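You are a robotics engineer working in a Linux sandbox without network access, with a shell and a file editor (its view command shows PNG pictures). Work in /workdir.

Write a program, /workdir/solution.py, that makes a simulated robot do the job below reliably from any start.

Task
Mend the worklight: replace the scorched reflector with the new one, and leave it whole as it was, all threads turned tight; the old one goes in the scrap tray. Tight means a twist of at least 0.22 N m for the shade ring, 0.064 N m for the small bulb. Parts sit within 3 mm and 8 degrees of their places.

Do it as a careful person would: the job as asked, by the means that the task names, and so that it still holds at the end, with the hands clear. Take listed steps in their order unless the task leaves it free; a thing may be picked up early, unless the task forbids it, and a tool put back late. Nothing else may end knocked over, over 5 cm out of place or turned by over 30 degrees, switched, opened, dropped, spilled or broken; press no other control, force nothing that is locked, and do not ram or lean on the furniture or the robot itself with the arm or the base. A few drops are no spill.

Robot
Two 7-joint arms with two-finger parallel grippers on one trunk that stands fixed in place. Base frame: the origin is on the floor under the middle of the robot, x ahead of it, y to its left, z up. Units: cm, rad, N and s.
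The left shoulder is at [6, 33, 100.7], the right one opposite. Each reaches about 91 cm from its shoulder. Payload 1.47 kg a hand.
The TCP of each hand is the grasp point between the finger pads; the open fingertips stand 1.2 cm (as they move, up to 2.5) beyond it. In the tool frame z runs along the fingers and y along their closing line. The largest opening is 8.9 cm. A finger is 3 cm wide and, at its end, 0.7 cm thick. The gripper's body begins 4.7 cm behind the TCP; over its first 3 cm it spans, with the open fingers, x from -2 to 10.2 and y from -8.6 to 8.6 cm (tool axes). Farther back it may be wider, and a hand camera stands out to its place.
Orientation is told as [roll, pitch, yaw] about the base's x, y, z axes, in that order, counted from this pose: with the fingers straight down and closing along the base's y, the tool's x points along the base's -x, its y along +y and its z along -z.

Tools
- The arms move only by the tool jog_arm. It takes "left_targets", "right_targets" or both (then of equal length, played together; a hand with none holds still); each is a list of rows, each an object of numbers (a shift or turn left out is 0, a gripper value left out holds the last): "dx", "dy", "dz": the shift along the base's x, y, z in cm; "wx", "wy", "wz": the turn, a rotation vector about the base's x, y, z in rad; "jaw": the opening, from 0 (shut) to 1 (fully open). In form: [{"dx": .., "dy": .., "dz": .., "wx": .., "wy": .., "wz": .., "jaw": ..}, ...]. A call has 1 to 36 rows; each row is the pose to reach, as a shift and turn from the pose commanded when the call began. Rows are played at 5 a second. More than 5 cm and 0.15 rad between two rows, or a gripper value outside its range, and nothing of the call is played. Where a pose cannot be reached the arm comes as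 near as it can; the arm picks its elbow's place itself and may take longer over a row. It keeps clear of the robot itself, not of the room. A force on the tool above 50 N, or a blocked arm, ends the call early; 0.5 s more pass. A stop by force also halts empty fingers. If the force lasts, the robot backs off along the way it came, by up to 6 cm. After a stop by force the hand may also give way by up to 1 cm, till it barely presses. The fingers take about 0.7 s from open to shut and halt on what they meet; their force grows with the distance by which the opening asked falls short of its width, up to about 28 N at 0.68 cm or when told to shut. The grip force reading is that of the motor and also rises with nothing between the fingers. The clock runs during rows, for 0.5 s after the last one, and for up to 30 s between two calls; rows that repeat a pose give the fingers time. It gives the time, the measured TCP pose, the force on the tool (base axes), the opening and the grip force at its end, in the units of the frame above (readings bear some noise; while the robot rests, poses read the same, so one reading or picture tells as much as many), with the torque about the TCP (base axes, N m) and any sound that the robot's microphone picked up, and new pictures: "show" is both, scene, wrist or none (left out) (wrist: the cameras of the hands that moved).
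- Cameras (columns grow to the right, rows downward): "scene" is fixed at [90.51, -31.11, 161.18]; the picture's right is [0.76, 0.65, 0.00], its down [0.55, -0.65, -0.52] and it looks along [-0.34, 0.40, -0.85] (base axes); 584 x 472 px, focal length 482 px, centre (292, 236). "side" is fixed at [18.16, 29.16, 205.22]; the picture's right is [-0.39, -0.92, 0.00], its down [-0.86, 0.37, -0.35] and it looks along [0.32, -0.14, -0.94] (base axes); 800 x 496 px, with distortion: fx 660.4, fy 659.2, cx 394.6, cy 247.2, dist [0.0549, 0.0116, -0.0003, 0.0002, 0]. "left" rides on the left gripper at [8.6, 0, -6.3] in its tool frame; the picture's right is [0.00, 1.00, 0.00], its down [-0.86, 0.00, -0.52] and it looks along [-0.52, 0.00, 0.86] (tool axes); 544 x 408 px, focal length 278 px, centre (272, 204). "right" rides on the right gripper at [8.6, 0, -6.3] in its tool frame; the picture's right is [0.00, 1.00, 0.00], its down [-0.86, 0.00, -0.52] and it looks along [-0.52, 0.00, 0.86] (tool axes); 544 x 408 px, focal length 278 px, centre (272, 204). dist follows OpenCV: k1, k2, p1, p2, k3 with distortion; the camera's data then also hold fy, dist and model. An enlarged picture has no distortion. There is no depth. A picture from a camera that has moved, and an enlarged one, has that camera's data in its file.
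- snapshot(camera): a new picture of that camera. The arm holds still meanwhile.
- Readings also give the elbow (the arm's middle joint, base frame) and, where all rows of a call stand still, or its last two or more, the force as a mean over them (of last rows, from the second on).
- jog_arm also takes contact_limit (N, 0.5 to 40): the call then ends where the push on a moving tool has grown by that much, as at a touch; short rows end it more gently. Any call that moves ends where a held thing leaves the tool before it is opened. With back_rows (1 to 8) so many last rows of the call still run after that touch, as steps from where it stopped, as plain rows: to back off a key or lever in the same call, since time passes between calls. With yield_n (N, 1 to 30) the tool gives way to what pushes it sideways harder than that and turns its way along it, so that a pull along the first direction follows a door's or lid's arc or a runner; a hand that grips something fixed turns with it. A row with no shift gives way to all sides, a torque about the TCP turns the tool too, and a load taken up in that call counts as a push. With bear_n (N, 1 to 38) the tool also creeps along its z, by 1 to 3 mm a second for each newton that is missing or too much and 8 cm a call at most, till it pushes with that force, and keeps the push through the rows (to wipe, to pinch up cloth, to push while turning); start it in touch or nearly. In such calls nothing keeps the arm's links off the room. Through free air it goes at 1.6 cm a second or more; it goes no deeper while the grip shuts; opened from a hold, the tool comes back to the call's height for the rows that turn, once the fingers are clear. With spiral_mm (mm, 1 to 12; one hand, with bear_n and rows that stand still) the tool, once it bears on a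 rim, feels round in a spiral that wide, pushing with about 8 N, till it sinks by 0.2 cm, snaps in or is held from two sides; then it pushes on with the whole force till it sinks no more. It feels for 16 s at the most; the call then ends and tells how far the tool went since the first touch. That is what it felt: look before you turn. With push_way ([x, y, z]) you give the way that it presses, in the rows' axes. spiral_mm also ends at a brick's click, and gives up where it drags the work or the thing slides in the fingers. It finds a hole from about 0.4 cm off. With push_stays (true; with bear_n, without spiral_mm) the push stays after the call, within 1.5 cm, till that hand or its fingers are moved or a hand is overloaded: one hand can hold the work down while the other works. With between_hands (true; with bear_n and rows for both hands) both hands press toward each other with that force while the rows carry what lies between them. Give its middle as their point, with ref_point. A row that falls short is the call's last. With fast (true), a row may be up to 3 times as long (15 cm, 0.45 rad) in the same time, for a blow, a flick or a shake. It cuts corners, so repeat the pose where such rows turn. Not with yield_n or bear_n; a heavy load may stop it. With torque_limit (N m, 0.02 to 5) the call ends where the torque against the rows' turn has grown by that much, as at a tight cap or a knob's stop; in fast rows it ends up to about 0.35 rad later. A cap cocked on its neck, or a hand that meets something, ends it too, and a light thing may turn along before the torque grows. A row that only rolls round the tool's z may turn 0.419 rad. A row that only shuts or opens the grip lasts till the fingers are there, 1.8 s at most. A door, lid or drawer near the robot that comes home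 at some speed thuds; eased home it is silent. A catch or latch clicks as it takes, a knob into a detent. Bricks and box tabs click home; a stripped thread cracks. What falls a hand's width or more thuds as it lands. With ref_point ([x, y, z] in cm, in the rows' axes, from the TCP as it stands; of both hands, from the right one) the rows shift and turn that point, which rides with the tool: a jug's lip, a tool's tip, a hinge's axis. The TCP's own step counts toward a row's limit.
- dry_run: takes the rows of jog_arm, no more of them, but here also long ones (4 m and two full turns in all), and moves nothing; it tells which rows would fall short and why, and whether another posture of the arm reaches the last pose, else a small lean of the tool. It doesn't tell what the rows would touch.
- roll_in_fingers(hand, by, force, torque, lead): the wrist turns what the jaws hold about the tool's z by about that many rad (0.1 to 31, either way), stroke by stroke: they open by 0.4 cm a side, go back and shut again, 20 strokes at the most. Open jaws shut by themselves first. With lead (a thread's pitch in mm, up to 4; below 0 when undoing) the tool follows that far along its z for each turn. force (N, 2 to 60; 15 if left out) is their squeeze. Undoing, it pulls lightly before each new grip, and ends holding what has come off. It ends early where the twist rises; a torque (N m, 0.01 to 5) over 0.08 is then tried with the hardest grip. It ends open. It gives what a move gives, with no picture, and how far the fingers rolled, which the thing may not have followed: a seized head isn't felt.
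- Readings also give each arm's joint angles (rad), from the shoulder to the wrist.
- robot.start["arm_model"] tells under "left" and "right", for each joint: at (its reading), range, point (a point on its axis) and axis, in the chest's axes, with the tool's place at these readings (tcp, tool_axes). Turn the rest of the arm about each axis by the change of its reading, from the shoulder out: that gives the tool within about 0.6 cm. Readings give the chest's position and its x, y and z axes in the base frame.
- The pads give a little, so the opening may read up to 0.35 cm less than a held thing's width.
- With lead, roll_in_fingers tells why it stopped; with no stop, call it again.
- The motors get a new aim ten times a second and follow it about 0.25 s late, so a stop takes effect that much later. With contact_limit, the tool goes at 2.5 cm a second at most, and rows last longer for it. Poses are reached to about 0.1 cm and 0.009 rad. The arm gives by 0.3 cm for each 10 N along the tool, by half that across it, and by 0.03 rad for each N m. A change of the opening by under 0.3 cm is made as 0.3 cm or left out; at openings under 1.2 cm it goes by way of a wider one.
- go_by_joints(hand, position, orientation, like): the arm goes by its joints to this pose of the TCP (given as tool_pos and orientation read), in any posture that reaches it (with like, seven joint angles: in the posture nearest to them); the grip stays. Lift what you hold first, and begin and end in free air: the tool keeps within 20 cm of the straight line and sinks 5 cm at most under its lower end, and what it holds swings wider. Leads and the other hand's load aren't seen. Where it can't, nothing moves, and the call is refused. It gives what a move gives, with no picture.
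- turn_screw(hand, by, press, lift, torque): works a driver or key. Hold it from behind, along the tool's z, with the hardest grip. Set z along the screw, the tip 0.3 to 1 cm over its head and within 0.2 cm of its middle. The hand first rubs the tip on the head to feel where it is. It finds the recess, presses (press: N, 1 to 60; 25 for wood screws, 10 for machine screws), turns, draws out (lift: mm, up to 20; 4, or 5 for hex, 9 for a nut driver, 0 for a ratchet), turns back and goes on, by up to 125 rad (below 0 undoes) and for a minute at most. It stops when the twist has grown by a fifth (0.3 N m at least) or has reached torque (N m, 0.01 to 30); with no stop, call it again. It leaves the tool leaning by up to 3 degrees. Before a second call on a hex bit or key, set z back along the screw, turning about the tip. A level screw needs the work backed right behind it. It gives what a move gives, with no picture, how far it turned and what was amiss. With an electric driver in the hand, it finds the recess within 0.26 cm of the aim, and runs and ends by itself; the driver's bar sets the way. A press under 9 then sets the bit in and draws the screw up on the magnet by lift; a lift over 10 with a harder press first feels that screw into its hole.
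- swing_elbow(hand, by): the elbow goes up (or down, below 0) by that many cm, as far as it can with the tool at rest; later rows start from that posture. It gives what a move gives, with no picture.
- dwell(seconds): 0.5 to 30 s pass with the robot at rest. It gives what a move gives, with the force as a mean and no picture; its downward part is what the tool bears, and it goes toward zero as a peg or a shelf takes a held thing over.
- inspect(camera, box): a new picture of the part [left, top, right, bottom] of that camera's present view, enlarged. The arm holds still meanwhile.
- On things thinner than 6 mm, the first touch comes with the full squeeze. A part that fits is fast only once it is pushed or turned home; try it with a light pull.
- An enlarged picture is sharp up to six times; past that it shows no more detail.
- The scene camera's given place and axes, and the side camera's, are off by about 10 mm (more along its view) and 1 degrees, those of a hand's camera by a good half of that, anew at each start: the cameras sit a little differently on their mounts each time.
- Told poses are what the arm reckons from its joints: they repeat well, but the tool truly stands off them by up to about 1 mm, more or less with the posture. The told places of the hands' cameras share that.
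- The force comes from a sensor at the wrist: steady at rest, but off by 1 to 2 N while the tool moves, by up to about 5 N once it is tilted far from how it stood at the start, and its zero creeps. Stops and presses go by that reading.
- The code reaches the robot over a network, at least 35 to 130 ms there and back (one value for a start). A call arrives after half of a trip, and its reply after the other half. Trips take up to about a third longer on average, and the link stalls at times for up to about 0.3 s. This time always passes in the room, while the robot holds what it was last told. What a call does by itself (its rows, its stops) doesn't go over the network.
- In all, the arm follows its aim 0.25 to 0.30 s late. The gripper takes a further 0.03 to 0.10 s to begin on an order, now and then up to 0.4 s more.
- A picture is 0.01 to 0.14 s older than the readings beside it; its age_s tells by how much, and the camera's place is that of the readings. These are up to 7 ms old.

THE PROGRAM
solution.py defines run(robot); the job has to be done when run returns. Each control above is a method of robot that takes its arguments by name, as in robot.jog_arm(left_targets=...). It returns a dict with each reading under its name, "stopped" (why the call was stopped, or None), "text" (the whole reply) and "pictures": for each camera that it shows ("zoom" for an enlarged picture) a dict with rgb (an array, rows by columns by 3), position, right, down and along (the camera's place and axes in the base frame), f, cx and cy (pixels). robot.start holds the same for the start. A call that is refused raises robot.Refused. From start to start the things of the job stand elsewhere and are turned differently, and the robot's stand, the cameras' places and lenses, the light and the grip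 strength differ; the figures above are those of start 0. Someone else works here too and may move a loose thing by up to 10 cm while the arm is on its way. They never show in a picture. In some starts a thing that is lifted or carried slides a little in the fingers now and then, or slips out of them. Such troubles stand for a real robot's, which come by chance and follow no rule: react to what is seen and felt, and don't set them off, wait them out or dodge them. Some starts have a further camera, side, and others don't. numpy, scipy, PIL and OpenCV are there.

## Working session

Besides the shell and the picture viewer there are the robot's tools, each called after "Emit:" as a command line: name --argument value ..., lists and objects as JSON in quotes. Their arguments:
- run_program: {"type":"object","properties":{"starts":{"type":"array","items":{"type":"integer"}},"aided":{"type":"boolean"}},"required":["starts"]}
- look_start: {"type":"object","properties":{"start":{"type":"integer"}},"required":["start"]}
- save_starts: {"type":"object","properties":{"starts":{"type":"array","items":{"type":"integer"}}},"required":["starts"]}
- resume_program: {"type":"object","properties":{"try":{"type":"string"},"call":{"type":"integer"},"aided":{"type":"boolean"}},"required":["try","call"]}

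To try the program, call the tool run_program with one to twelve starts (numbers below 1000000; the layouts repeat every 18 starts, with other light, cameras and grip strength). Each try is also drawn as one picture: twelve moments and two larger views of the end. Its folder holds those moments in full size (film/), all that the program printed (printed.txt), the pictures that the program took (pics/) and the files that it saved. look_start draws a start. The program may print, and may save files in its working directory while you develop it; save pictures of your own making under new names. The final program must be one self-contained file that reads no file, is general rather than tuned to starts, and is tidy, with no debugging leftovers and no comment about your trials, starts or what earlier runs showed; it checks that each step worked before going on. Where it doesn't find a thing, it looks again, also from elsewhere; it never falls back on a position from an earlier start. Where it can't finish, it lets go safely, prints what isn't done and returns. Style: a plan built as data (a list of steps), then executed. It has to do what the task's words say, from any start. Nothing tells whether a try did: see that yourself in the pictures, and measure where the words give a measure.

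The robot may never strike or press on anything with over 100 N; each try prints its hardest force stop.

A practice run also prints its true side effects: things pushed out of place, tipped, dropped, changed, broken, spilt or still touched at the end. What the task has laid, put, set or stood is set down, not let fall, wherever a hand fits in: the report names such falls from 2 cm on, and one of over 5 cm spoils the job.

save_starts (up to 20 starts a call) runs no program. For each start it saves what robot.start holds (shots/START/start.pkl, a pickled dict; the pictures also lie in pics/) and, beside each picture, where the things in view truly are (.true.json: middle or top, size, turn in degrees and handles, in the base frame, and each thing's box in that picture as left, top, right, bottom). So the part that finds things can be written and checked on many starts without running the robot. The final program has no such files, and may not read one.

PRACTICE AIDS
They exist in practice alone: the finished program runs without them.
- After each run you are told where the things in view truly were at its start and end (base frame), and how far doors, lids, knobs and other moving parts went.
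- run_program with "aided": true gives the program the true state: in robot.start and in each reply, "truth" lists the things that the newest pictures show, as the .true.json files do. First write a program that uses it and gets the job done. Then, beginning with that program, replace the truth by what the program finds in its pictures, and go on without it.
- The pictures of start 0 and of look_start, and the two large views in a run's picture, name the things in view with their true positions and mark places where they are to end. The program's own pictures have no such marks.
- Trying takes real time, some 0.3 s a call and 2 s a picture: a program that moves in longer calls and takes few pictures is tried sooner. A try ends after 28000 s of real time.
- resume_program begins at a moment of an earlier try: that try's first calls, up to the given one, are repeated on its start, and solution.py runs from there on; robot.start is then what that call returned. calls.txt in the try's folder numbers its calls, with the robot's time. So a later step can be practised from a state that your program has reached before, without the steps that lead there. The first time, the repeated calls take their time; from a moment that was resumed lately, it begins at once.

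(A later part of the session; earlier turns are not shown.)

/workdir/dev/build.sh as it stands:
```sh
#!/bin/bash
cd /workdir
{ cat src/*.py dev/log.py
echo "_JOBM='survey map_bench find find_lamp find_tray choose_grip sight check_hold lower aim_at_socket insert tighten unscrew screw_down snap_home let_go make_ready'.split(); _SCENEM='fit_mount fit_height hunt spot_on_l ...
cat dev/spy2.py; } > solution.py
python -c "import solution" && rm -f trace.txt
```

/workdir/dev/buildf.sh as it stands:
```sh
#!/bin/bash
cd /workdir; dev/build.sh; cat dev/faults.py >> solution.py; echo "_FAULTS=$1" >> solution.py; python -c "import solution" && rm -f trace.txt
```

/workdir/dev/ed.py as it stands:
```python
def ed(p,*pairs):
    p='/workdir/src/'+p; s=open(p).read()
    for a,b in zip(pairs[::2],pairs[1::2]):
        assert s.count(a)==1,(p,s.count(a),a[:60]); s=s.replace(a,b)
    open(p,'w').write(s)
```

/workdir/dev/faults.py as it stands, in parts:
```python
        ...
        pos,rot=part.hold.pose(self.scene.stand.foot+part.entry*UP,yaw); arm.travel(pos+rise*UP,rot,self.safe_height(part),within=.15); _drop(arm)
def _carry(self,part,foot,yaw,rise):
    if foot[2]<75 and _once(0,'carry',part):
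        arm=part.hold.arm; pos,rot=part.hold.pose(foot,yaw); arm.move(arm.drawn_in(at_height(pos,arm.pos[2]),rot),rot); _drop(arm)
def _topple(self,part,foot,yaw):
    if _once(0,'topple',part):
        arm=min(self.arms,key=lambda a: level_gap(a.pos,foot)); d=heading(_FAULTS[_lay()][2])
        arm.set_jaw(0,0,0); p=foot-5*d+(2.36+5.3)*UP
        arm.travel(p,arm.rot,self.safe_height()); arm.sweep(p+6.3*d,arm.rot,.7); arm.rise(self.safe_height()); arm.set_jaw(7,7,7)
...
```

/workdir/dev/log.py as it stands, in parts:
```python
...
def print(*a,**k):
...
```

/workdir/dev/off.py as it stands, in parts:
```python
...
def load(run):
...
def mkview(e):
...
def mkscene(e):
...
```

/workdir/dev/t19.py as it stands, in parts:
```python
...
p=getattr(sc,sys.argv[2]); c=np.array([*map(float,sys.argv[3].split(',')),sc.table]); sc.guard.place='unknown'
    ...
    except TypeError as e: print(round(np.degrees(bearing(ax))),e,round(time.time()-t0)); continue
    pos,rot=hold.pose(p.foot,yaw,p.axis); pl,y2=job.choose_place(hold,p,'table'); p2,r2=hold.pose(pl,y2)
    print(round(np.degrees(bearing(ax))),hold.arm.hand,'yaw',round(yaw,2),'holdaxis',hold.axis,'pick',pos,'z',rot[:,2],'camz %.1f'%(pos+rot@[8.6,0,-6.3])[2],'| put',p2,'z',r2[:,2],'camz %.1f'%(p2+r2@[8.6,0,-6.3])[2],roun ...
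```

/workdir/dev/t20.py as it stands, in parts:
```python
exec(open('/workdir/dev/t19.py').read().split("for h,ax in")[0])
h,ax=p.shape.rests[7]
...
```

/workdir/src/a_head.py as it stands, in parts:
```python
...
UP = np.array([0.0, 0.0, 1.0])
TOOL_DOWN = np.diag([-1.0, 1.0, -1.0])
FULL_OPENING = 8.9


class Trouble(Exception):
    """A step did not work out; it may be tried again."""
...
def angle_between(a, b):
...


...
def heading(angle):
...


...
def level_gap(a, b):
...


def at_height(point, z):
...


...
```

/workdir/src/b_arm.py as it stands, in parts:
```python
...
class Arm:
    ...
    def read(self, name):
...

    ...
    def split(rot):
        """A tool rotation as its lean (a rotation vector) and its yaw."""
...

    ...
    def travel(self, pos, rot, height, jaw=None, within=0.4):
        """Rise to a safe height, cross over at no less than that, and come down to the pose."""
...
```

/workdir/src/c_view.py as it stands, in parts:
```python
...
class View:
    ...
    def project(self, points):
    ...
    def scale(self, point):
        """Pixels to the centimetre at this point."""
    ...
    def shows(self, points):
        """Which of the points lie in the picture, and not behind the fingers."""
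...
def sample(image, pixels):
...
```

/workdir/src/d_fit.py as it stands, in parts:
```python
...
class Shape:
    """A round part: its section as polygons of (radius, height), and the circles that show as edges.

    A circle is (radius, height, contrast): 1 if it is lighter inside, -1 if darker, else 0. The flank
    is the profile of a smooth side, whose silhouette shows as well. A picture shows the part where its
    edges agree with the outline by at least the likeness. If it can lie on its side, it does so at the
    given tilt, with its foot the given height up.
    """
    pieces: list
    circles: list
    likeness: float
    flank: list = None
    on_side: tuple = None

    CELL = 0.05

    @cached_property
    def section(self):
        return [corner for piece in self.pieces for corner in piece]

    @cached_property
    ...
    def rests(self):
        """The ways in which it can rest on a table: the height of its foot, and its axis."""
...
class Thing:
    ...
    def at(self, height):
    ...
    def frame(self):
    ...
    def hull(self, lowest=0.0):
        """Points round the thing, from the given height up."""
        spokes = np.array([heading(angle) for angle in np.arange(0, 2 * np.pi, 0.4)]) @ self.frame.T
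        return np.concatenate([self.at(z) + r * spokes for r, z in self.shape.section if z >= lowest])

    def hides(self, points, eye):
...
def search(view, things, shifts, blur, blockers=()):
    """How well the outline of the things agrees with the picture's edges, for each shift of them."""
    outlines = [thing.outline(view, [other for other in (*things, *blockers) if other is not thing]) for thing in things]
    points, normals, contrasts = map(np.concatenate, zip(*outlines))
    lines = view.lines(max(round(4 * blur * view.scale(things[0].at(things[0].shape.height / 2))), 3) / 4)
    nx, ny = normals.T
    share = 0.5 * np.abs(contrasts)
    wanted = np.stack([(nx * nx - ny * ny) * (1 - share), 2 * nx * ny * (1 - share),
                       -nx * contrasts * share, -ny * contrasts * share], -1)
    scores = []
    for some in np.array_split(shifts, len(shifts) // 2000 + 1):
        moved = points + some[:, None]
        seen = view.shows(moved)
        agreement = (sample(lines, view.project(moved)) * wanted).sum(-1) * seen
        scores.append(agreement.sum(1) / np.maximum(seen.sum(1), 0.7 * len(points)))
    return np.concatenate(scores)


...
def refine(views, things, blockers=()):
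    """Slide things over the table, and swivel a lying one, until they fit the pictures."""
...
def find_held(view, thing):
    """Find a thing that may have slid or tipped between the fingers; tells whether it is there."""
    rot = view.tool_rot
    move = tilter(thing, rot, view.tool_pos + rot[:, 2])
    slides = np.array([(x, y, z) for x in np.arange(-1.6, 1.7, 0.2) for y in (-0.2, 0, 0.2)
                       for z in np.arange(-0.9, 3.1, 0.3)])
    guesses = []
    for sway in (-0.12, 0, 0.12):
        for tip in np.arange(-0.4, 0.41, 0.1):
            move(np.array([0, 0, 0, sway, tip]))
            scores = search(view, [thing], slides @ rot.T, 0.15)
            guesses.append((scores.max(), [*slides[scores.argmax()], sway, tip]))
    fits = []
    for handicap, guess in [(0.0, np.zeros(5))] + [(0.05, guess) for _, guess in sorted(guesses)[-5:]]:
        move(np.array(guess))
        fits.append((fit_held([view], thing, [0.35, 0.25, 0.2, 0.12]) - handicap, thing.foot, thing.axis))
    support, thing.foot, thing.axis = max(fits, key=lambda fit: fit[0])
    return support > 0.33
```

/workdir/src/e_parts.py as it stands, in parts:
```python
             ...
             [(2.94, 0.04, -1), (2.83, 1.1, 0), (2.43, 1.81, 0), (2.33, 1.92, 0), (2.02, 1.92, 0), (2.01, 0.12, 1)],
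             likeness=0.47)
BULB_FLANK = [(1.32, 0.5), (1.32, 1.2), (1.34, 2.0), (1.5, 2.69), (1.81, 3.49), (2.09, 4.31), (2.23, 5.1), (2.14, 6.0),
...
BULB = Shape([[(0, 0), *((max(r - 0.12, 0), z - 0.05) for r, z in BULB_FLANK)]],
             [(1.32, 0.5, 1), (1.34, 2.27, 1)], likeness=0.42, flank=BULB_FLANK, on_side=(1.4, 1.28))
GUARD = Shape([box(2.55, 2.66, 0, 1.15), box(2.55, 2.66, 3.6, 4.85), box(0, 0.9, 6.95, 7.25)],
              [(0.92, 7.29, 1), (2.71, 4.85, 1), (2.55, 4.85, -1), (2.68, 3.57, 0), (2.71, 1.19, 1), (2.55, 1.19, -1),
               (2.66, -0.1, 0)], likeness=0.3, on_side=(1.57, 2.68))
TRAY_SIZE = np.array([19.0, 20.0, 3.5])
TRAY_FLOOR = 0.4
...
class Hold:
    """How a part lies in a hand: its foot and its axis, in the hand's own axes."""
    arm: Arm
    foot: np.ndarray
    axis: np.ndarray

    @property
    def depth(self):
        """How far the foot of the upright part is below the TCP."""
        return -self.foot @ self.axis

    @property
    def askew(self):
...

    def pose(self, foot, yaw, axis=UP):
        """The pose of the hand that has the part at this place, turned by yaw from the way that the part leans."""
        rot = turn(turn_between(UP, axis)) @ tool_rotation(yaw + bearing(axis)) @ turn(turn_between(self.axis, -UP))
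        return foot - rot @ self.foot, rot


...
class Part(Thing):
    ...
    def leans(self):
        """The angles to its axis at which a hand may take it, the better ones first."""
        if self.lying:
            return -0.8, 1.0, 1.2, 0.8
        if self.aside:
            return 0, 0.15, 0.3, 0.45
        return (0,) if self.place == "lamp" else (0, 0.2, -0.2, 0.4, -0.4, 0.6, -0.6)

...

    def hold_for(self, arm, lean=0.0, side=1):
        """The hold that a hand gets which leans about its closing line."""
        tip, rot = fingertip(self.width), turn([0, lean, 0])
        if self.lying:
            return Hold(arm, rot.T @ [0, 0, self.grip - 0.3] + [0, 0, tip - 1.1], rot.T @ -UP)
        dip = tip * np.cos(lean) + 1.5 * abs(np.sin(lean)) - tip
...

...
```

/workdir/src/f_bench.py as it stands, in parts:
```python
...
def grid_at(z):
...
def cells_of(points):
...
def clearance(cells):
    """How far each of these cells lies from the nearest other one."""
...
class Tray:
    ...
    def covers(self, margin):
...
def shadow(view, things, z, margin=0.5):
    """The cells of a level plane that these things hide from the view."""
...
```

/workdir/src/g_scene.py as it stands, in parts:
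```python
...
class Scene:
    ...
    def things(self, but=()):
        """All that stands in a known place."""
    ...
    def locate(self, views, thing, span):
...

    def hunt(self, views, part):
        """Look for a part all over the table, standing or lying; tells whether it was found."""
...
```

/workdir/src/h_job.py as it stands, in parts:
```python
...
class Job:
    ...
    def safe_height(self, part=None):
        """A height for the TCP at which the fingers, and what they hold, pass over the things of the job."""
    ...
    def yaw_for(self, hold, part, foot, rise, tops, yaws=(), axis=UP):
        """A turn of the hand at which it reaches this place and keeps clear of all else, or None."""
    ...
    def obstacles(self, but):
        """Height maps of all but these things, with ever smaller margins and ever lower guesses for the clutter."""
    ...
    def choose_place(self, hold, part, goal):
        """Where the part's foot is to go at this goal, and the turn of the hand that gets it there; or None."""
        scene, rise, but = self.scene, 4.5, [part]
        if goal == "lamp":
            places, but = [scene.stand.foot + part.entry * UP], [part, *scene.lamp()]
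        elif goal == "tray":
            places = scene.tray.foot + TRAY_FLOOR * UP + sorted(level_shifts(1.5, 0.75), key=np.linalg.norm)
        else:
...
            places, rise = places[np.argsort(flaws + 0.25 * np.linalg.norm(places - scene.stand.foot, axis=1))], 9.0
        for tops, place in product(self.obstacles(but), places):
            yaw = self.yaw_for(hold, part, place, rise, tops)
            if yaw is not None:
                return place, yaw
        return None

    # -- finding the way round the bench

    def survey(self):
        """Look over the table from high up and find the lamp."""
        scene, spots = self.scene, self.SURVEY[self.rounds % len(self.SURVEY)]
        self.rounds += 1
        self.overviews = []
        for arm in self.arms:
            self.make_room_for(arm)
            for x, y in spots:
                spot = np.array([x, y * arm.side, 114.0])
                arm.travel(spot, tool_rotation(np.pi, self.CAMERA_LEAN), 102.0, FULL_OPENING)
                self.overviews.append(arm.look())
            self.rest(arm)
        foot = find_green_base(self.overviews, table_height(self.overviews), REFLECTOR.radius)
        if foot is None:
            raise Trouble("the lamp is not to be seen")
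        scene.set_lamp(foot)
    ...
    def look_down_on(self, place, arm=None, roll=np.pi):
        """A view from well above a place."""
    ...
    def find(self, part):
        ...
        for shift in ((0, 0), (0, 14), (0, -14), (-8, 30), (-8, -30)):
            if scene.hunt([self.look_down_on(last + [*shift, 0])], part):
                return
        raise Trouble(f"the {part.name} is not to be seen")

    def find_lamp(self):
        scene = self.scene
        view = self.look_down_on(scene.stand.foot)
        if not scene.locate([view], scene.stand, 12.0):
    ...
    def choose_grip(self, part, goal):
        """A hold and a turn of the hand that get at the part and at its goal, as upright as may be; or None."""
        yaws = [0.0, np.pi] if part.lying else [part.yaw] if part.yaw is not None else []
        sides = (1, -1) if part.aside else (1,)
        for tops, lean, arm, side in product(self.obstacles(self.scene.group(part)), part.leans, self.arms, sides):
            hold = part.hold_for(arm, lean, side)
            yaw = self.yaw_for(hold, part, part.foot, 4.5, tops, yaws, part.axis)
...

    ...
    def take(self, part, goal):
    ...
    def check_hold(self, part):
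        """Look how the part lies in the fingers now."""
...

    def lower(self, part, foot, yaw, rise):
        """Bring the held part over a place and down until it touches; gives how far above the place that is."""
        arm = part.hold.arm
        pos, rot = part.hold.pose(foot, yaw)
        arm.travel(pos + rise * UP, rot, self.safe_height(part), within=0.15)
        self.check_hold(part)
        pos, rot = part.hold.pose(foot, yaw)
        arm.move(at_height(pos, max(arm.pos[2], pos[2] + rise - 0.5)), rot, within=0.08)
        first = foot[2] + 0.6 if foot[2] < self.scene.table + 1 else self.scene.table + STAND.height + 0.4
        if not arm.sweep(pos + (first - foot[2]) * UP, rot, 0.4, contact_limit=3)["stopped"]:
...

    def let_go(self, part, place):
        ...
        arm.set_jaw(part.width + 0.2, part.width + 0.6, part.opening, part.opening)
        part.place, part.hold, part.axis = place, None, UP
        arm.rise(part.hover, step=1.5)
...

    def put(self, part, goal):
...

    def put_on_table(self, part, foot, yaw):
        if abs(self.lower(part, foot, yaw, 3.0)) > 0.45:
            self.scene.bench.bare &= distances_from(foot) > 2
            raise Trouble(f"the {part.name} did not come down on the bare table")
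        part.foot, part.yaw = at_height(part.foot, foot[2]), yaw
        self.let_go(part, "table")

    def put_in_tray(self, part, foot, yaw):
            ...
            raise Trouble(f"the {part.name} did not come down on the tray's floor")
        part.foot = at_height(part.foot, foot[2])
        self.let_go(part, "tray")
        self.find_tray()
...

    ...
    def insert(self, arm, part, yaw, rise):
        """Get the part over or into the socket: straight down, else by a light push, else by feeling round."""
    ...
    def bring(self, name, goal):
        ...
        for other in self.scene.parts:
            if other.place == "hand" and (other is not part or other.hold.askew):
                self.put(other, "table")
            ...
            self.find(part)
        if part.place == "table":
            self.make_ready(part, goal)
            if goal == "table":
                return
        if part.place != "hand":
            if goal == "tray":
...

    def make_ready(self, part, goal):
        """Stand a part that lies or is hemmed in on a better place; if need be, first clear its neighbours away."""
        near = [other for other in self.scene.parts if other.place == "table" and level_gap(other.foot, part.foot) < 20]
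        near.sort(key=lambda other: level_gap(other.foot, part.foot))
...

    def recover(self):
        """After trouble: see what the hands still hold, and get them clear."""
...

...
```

```bash
cd /workdir && python - <<'EOF'
import sys; sys.path.insert(0,'dev')
from ed import ed
ed('a_head.py','''FULL_OPENING = 8.9
''','''FULL_OPENING = 8.9
SPOKES = np.array([(np.cos(angle), np.sin(angle), 0.0) for angle in np.arange(16) * np.pi / 8])
''')
ed('d_fit.py','''edges agree with the outline by at least the likeness. If it can lie on its side, it does so at the
    given tilt, with its foot the given height up.
''','''edges agree with the outline by at least the likeness. Its tone is 1 if it is lighter than any table,
    and -1 if darker. If it can lie on its side, it does so at the given tilt and height of its foot.
''','''    flank: list = None
''','''    tone: int = 0
    flank: list = None
''','''    @property
    def lying(self):''','''    @property
    def middle(self):
        return self.at(self.shape.height / 2)

    @property
    def lying(self):''','''        spokes = np.array([heading(angle) for angle in np.arange(0, 2 * np.pi, 0.4)]) @ self.frame.T
        return np.concatenate([self.at(z) + r * spokes for r, z in self.shape.section if z >= lowest])
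''','''        return self.circles((r, z) for r, z in self.shape.section if z >= lowest)

    def circles(self, corners):
        return np.concatenate([self.at(z) + r * SPOKES @ self.frame.T for r, z in corners])

    def has_its_tone(self, view):
        """Whether the view is as much lighter or darker here, against the table round it, as this thing is."""
        within = self.circles(np.mean(piece, 0) for piece in self.shape.pieces)
        around = at_height(self.middle, self.foot[2]) + (self.shape.radius + 2) * SPOKES
        tone, ground = (np.median(sample(view.tones, view.project(points)[None])) for points in (within, around))
        return self.shape.tone == 0 or self.shape.tone * (tone - ground) > 0.1
''','view.scale(things[0].at(things[0].shape.height / 2))','view.scale(things[0].middle)',
'guesses.append((scores.max(), [*slides','guesses.append((scores.max() - 0.25 * np.hypot(sway, tip), [*slides',
'sorted(guesses)[-5:]','sorted(guesses)[-7:]')
ed('e_parts.py','likeness=0.47)','likeness=0.47, tone=-1)','likeness=0.42, flank','likeness=0.42, tone=1, flank','likeness=0.3, on_side','likeness=0.27, on_side',
'''    @property
    def askew(self):
        return angle_between(self.axis, -UP) > 0.55
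''','''    @property
    def lean(self):
        """The angle between the hand and the part; below zero, the camera is toward the part's foot."""
        return float(np.arctan2(self.axis[0], -self.axis[2]))

    @property
    def can_stand(self):
        """Whether the hand stays clear of the table when it stands the part on it."""
        return -0.95 < self.lean < 1.3
''','return -0.8, 1.0, 1.2, 0.8','return -0.8, 1.0, 1.2, 0.8, -1.45, 1.45, -1.15, -1.85, 1.85','0.4, -0.4, 0.6, -0.6)','0.4, -0.4, 0.6)')
s=open('src/g_scene.py').read(); i=s.index('    def hunt(')
open('src/g_scene.py','w').write(s[:i]+'''    def guesses(self, view, part):
        """The places and ways of resting, one for each patch of the table, that fit the view best."""
        tile = np.array([(x, y, 0) for x in np.arange(-3, 3.1, 0.25) for y in np.arange(-3, 3.1, 0.25)])
        middles = grid_at(self.table)[::12, ::12].reshape(-1, 3)
        near = middles[view.shows(middles) & (np.linalg.norm(middles - view.eye, axis=1) < 60)]
        hidden = shadow(view, self.things(), self.table + 2, margin=1.0)
        for middle, (height, axis) in product(near, part.shape.rests):
            guess = Thing(part.name, part.shape, middle + height * UP, axis)
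            scores = search(view, [guess], tile, 0.16)
            guess.foot = guess.foot + tile[scores.argmax()]
            if not hidden[cells_of(guess.middle)] and guess.has_its_tone(view):
                yield scores.max(), guess, view

    def hunt(self, views, part):
        """Look for a part all over the table, standing or lying; tells whether it was found."""
        guesses = sorted((entry for view in views for entry in self.guesses(view, part)), key=lambda entry: entry[0])
        best = 0.85 * part.shape.likeness
        for _, guess, view in guesses[-16:]:
            if self.tray and self.tray.covers(-1.0)[cells_of(guess.foot)]:
                guess.foot = guess.foot + TRAY_FLOOR * UP
            refine([view], [guess])
            misses = sum(level_gap(guess.foot, place) < 2 for place in part.not_at)
            score = search(view, [guess], np.zeros((1, 3)), 0.16)[0] * 0.85 ** misses
            if score > best:
                best, part.foot, part.axis, part.place = score, guess.foot, guess.axis, "table"
        return part.place == "table"


''')
ed('h_job.py','''        """Where the part's foot is to go at this goal, and the turn of the hand that gets it there; or None."""
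        scene, rise, but = self.scene, 4.5, [part]
''','''        """Where the part's foot is to go at this goal, and the turn of the hand that gets it there; or None."""
        scene, rise, but = self.scene, 4.5, [part]
        if not hold.can_stand:
            return self.choose_bed(hold, part) if goal == "table" else None
''','''            places, flaws = scene.bench.resting_places(part.shape.radius, scene.things(but), scene.tray)
            places, rise = places[np.argsort(flaws + 0.25 * np.linalg.norm(places - scene.stand.foot, axis=1))], 9.0
''','''            places, rise = self.resting_places(part), 9.0
''','''                return place, yaw
        return None
''','''                return place, yaw
        return None

    def choose_bed(self, hold, part):
        """Foot, turn of the hand and axis for laying a part down so that a new grip can stand it up; or None."""
        places, next_hold = self.resting_places(part)[:200], part.hold_for(hold.arm, -0.8, lying=True)
        for tops, place, (height, axis) in product(self.obstacles([part]), places, part.shape.rests[1::2]):
            foot = at_height(place - axis * part.shape.height / 2, place[2] + height)
            if self.yaw_for(next_hold, part, foot, 6.0, tops, [0.0], axis) is not None:
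                yaw = self.yaw_for(hold, part, foot, 6.0, tops, [0.0, np.pi], axis)
                if yaw is not None:
                    return foot, yaw, axis
        return None

    def resting_places(self, part):
        """Places on the table for this part, the best first."""
        scene = self.scene
        places, flaws = scene.bench.resting_places(part.shape.radius, scene.things([part]), scene.tray)
        return places[np.argsort(flaws + 0.25 * np.linalg.norm(places - scene.stand.foot, axis=1))]
''','''            if scene.hunt([self.look_down_on(last + [*shift, 0])], part):
                return
''','''            if scene.hunt([self.look_down_on(last + [*shift, 0])], part):
                aside = 6 * np.sign(part.foot[1] - scene.stand.foot[1])
                if scene.locate([self.look_down_on(part.middle + [-3, aside, 0])], part, 0.8):
                    return
                part.not_at.append(part.foot)
                part.foot, part.place = last, "unknown"
''','hold = part.hold_for(arm, lean, side)','hold = part.hold_for(arm, lean, side, part.lying)',
'def lower(self, part, foot, yaw, rise):','def lower(self, part, foot, yaw, rise, axis=UP):',
'''        pos, rot = part.hold.pose(foot, yaw)
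        arm.travel(pos + rise * UP, rot, self.safe_height(part), within=0.15)
        self.check_hold(part)
        pos, rot = part.hold.pose(foot, yaw)
''','''        pos, rot = part.hold.pose(foot, yaw, axis)
        arm.travel(pos + rise * UP, rot, self.safe_height(part), within=0.15)
        self.check_hold(part)
        pos, rot = part.hold.pose(foot, yaw, axis)
''','if foot[2] < self.scene.table + 1 else','if foot[2] < self.scene.table + 4 else',
'part.place, part.hold, part.axis = place, None, UP','part.place, part.hold = place, None',
'''    def put_on_table(self, part, foot, yaw):
        if abs(self.lower(part, foot, yaw, 3.0)) > 0.45:''','''    def put_on_table(self, part, foot, yaw, axis=UP):
        if abs(self.lower(part, foot, yaw, 3.0, axis)) > 0.45:''',
'part.foot, part.yaw = at_height(part.foot, foot[2]), yaw','part.foot, part.axis, part.yaw = at_height(part.foot, foot[2]), axis, yaw',
'''        part.foot = at_height(part.foot, foot[2])
        self.let_go(part, "tray")''','''        part.foot, part.axis = at_height(part.foot, foot[2]), UP
        self.let_go(part, "tray")''',
'other.hold.askew','abs(other.hold.lean) > 0.7',
'''        if part.place == "table":
            self.make_ready(part, goal)
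            if goal == "table":
                return
''','''        if part.place == goal == "table":
            return
        if part.place == "table":
            self.make_ready(part, goal)
''')
s=open('src/h_job.py').read(); i=s.index('        near = [other for other in self.scene.parts'); j=s.index('    def recover')
open('src/h_job.py','w').write(s[:i]+'''        loose = [other for other in self.scene.parts if other.place == "table" and other is not part]
        loose.sort(key=lambda other: level_gap(other.foot, part.foot))
        near = (other for other in loose if level_gap(other.foot, part.foot) < 20 and self.choose_grip(other, "table"))
        for _ in range(5):
            if not part.lying and self.choose_grip(part, goal):
                return
            chosen = part if self.choose_grip(part, "table") else next(near, None)
            if chosen is None:
                break
            self.take(chosen, "table")
            self.put(chosen, "table")
        part.place = "unknown"
        part.not_at.append(part.foot)
        raise Trouble(f"no hand gets at the {part.name}")

'''+s[j:])
ed('e_parts.py','def hold_for(self, arm, lean=0.0, side=1):','def hold_for(self, arm, lean=0.0, side=1, lying=False):','''        if self.lying:
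            return Hold(''','''        if lying:
            return Hold(''')
s=open('dev/t19.py').read()
s=s.replace("pl,y2=job.choose_place(hold,p,'table'); p2,r2=hold.pose(pl,y2)","w=job.choose_place(hold,p,'table'); p2,r2=hold.pose(*w)").replace("'holdaxis',hold.axis","'lean',round(hold.lean,2)")
open('dev/t19.py','w').write(s)
s=open('dev/faults.py').read().replace("def _carry(self,part,foot,yaw,rise):","def _carry(self,part,foot,yaw,rise,axis=UP):").replace("def _topple(self,part,foot,yaw):","def _topple(self,part,foot,yaw,axis=UP):");open('dev/faults.py','w').write(s)
EOF
grep -n angle_between src/*.py; time python dev/t19.py 035_start76 bulb 62.7,0.1;  time python dev/t19.py 039_start115 bulb 75.3,15.9
```

```text
src/a_head.py:35:def angle_between(a, b):
lamp [49.5 -5.9 72. ] new [50.6 18.2 72. ] tray [ 54. -35.  72.]
0 right yaw 3.14 lean 1.2 pick [64.396  0.1   75.219] z [-0.199 -0.    -0.98 ] camz 79.7 | put [ 54.534 -18.908  77.497] z [ 0.425  0.829 -0.362] camz 87.8 1
30 left yaw 3.14 lean 1.2 pick [64.168  0.948 75.219] z [-0.172 -0.099 -0.98 ] camz 79.7 | put [62.01   6.245 77.497] z [ 0.905 -0.224 -0.362] camz 87.8 1
60 left yaw 0.0 lean -0.8 pick [63.748  1.915 75.05 ] z [-0.282 -0.489 -0.825] camz 85.1 | put [56.353  6.701 77.863] z [-0.322 -0.641 -0.697] camz 76.1 1
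90 left yaw 0.0 lean -0.8 pick [62.7    2.196 75.05 ] z [ 0.    -0.565 -0.825] camz 85.1 | put [56.353  6.701 77.863] z [-0.322 -0.641 -0.697] camz 76.1 1
120 cannot unpack non-iterable NoneType object 0
150 right yaw 3.14 lean 1.85 pick [61.832  0.601 75.132] z [-0.377  0.217 -0.9  ] camz 84.5 | put [58.536  7.804 75.132] z [-0.217  0.377 -0.9  ] camz 84.5 1
180 right yaw 0.0 lean -1.45 pick [61.277  0.1   75.24 ] z [-0.05   0.    -0.999] camz 81.1 | put [57.325  7.169 75.24 ] z [-0.025  0.043 -0.999] camz 81.1 1
-150 right yaw 0.0 lean -1.45 pick [61.467 -0.612 75.24 ] z [-0.043 -0.025 -0.999] camz 81.1 | put [57.325  7.169 75.24 ] z [-0.025  0.043 -0.999] camz 81.1 1
-120 right yaw 0.0 lean -1.45 pick [61.988 -1.133 75.24 ] z [-0.025 -0.043 -0.999] camz 81.1 | put [57.325  7.169 75.24 ] z [-0.025  0.043 -0.999] camz 81.1 1
-90 right yaw 0.0 lean -1.85 pick [62.7   -0.902 75.132] z [-0.    -0.435 -0.9  ] camz 77.1 | put [57.536  7.804 75.132] z [-0.217  0.377 -0.9  ] camz 77.1 1
-60 right yaw 0.0 lean -0.8 pick [63.748 -1.715 75.05 ] z [-0.282  0.489 -0.825] camz 85.1 | put [ 55.053 -18.783  77.863] z [-0.049  0.716 -0.697] camz 76.1 1
-30 right yaw 0.0 lean -1.45 pick [63.933 -0.612 75.24 ] z [ 0.043 -0.025 -0.999] camz 81.1 | put [57.325  7.169 75.24 ] z [-0.025  0.043 -0.999] camz 81.1 1
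lamp [64.6  5.7 72. ] new [65.4 25.8 72. ] tray [ 72.5 -21.   72. ]
0 left yaw 3.14 lean 1.45 pick [76.723 15.9   75.24 ] z [ 0.05  -0.    -0.999] camz 82.0 | put [75.325 18.169 75.24 ] z [-0.025  0.043 -0.999] camz 82.0 1
30 left yaw 3.14 lean 1.45 pick [76.533 16.612 75.24 ] z [ 0.043  0.025 -0.999] camz 82.0 | put [75.325 18.169 75.24 ] z [-0.025  0.043 -0.999] camz 82.0 1
60 left yaw 3.14 lean 1.45 pick [76.012 17.133 75.24 ] z [ 0.025  0.043 -0.999] camz 82.0 | put [75.325 18.169 75.24 ] z [-0.025  0.043 -0.999] camz 82.0 1
90 left yaw 3.14 lean 1.0 pick [75.3   17.804 75.155] z [ 0.    -0.389 -0.921] camz 77.6 | put [76.258 16.546 77.691] z [ 0.678 -0.499 -0.54 ] camz 88.3 1
120 left yaw 0.0 lean -0.8 pick [74.252 17.715 75.05 ] z [ 0.282 -0.489 -0.825] camz 85.1 | put [68.008 43.785 77.863] z [-0.008 -0.717 -0.697] camz 76.1 1
150 cannot unpack non-iterable NoneType object 0
180 left yaw 0.0 lean -1.45 pick [73.877 15.9   75.24 ] z [-0.05   0.    -0.999] camz 81.1 | put [75.325 18.169 75.24 ] z [-0.025  0.043 -0.999] camz 81.1 1
-150 left yaw 0.0 lean -1.45 pick [74.067 15.188 75.24 ] z [-0.043 -0.025 -0.999] camz 81.1 | put [75.325 18.169 75.24 ] z [-0.025  0.043 -0.999] camz 81.1 1
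-120 left yaw 0.0 lean -1.45 pick [74.588 14.667 75.24 ] z [-0.025 -0.043 -0.999] camz 81.1 | put [75.325 18.169 75.24 ] z [-0.025  0.043 -0.999] camz 81.1 1
-90 left yaw 0.0 lean -1.85 pick [75.3   14.898 75.132] z [-0.    -0.435 -0.9  ] camz 77.1 | put [67.536 43.804 75.132] z [-0.217  0.377 -0.9  ] camz 77.1 1
-60 left yaw 3.14 lean 1.85 pick [75.801 15.032 75.132] z [ 0.217 -0.377 -0.9  ] camz 84.5 | put [68.    43.928 75.132] z [ 0.     0.435 -0.9  ] camz 84.5 1
-30 left yaw 3.14 lean 1.45 pick [76.533 15.188 75.24 ] z [ 0.043 -0.025 -0.999] camz 82.0 | put [75.325 18.169 75.24 ] z [-0.025  0.043 -0.999] camz 82.0 1
real	0m13.620s
user	0m13.619s
sys	0m0.132s

real	0m12.645s
user	0m12.682s
sys	0m0.108s
```

```bash
cd /workdir && python - <<'EOF'
import sys; sys.path.insert(0,'dev')
from ed import ed
ed('a_head.py','''def angle_between(a, b):
    return float(np.arctan2(np.linalg.norm(np.cross(a, b)), a @ b))


''','')
ed('h_job.py','''        yaws = [0.0, np.pi] if part.lying else [part.yaw] if part.yaw is not None else []
''','''        yaws = [] if part.yaw is None else [part.yaw]
        if part.lying:
            yaws = [half + sway for sway in (0.0, 0.25, -0.25) for half in (0.0, np.pi)]
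''')
s=open('dev/spy2.py').read().replace("_S={}\n","_S={}\ndef angle_between(a,b): return float(np.arctan2(np.linalg.norm(np.cross(a,b)),a@b))\n");open('dev/spy2.py','w').write(s)
EOF
cat > dev/t26.py <<'EOF'
exec(open('/workdir/dev/off.py').read())
from multiprocessing import Pool
import time
cv2.setNumThreads(1)
S=pickle.load(open('/workdir/dev/set.pkl','rb'))
def one(e):
    sc=mkscene(e); v=mkview(e); p=[p for p in sc.parts if p.name==e['tag'].split(':')[1]][0]; p.place='unknown'; t=e['truth'].get(p.name); t0=time.time()
    ok=sc.hunt([v],p); return f"{e['run']} {e['n']} {p.name[:9]} {ok} {p.middle[:2]} true {t and (t['centre'],t['tilt'])} s{search(v,[p],np.zeros((1,3)),.16)[0]:.2f} {time.time()-t0:.0f}s"+(' <<<<' if ok and (not t or level_gap(p.middle,t['centre'])>.7) or (not ok and t) else '')
E=[e for e in S if e['tag'].startswith('find:') and 'start118' not in e['run'] and not (e['run']=='035_start76' and e['n']>160)]
with Pool(2) as P:
    for l in P.imap(one,E): print(l)
EOF
time python dev/t26.py; python dev/t19.py 035_start76 bulb 62.7,0.1 | grep -c cannot
```

```text
033_start48 284 wire guar True [60.05  -3.673] true ([60.2, -3.8, 75.6], 0) s0.55 93s
033_start51 282 wire guar True [57.026 15.293] true ([57.1, 15.2, 75.6], 0) s0.58 89s
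035_start74 184 new refle True [58.798 35.697] true ([58.9, 35.8, 73.5], 0) s0.96 1s
035_start89 165 new refle True [57.369 34.778] true ([57.1, 34.8, 73.5], 0) s0.97 1s
038_start122 192 shade rin True [57.569  5.268] true ([57.4, 5.3, 72.9], 0) s0.70 3s
038_start123 174 new refle True [58.121 15.914] true ([58.1, 15.9, 73.5], 0) s0.96 2s
038_start86 300 wire guar True [57.092 -4.274] true ([57.2, -4.1, 75.6], 0) s0.52 69s
039_start110 201 shade rin True [62.102 43.059] true ([62.1, 43.1, 72.9], 0) s0.64 3s
039_start110 203 shade rin True [62.073 42.939] true ([62.1, 43.1, 72.9], 0) s0.70 2s
039_start110 205 shade rin True [62.124 43.161] true ([62.1, 43.1, 72.9], 0) s0.64 3s
039_start110 241 shade rin True [61.995 42.983] true ([62.1, 43.1, 72.9], 0) s0.59 2s
039_start110 250 shade rin True [61.94  43.064] true ([62.1, 43.1, 72.9], 0) s0.61 2s
039_start110 252 shade rin True [61.973 43.036] true ([62.1, 43.1, 72.9], 0) s0.67 2s
039_start110 254 shade rin False [62.1 43.1] true ([62.1, 43.1, 72.9], 0) s0.52 3s <<<<
039_start110 263 shade rin True [62.113 43.221] true ([62.1, 43.1, 72.9], 0) s0.71 3s
039_start113 199 shade rin True [69.539 26.514] true ([69.5, 26.6, 72.9], 0) s0.64 3s
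039_start115 109 small bul True [74.789 16.626] true ([75.3, 15.9, 73.8], 80) s0.67 25s <<<<
039_start115 159 shade rin False [64.5  5.7] true ([64.5, 5.7, 82.3], 0) s0.72 3s <<<<
039_start115 208 scorched  False [64.6  6. ] true ([64.6, 6.0, 81.9], 0) s0.77 1s <<<<
039_start116 57 wire guar True [79.447  8.956] true ([57.2, 4.5, 85.5], 0) s0.32 65s <<<<
039_start116 133 shade rin False [57.2  4.5] true ([57.2, 4.5, 82.3], 0) s0.70 2s <<<<
039_start116 180 scorched  False [57.2  4.8] true ([57.2, 4.8, 81.9], 0) s0.72 1s <<<<
039_start119 66 wire guar True [76.201 20.332] true ([33.9, -61.3, 2.7], 90) s0.35 62s <<<<
039_start119 150 shade rin True [57.269 21.864] true ([57.1, 21.8, 72.9], 0) s0.58 2s
039_start120 155 scorched  True [ 58.083 -30.781] true ([58.0, -30.8, 73.9], 0) s0.79 1s
039_start121 203 shade rin True [ 54.026 -63.226] true ([54.3, -63.0, 72.9], 0) s0.72 2s
039_start121 311 wire guar True [65.763  8.352] true ([65.8, 8.4, 75.6], 0) s0.50 70s
039_start123 242 small bul True [ 71.223 -62.788] true ([71.2, -62.7, 75.7], 0) s0.96 21s
039_start123 300 wire guar True [54.645  5.275] true ([54.8, 5.2, 75.6], 0) s0.54 76s
039_start76 241 small bul True [62.862  0.097] true ([62.7, 0.1, 73.8], 80) s0.92 30s
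0
real	5m27.507s
user	9m40.636s
sys	0m59.893s
```

```bash
cd /workdir && python - <<'EOF'
import sys; sys.path.insert(0,'dev')
from ed import ed
ed('g_scene.py','''        hidden = shadow(view, self.things(), self.table + 2, margin=1.0)
''','''        ruled_out = shadow(view, self.things(), self.table + 2, margin=1.0)
        if self.bench:
            ruled_out |= clearance(~self.bench.bare) > 3
''','if not hidden[cells_of','if not ruled_out[cells_of')
EOF
dev/buildf.sh "{4:('topple','small',0.8),13:('topple','wire',0.3),15:('topple','small',3.0),5:('lean',0.4),2:('lean',-0.4),7:('low','small'),8:('high','small'),10:('insert','shade small wire'),11:('carry','shade'),12:('lean',0.6)}"; echo built
```

```text
built
```

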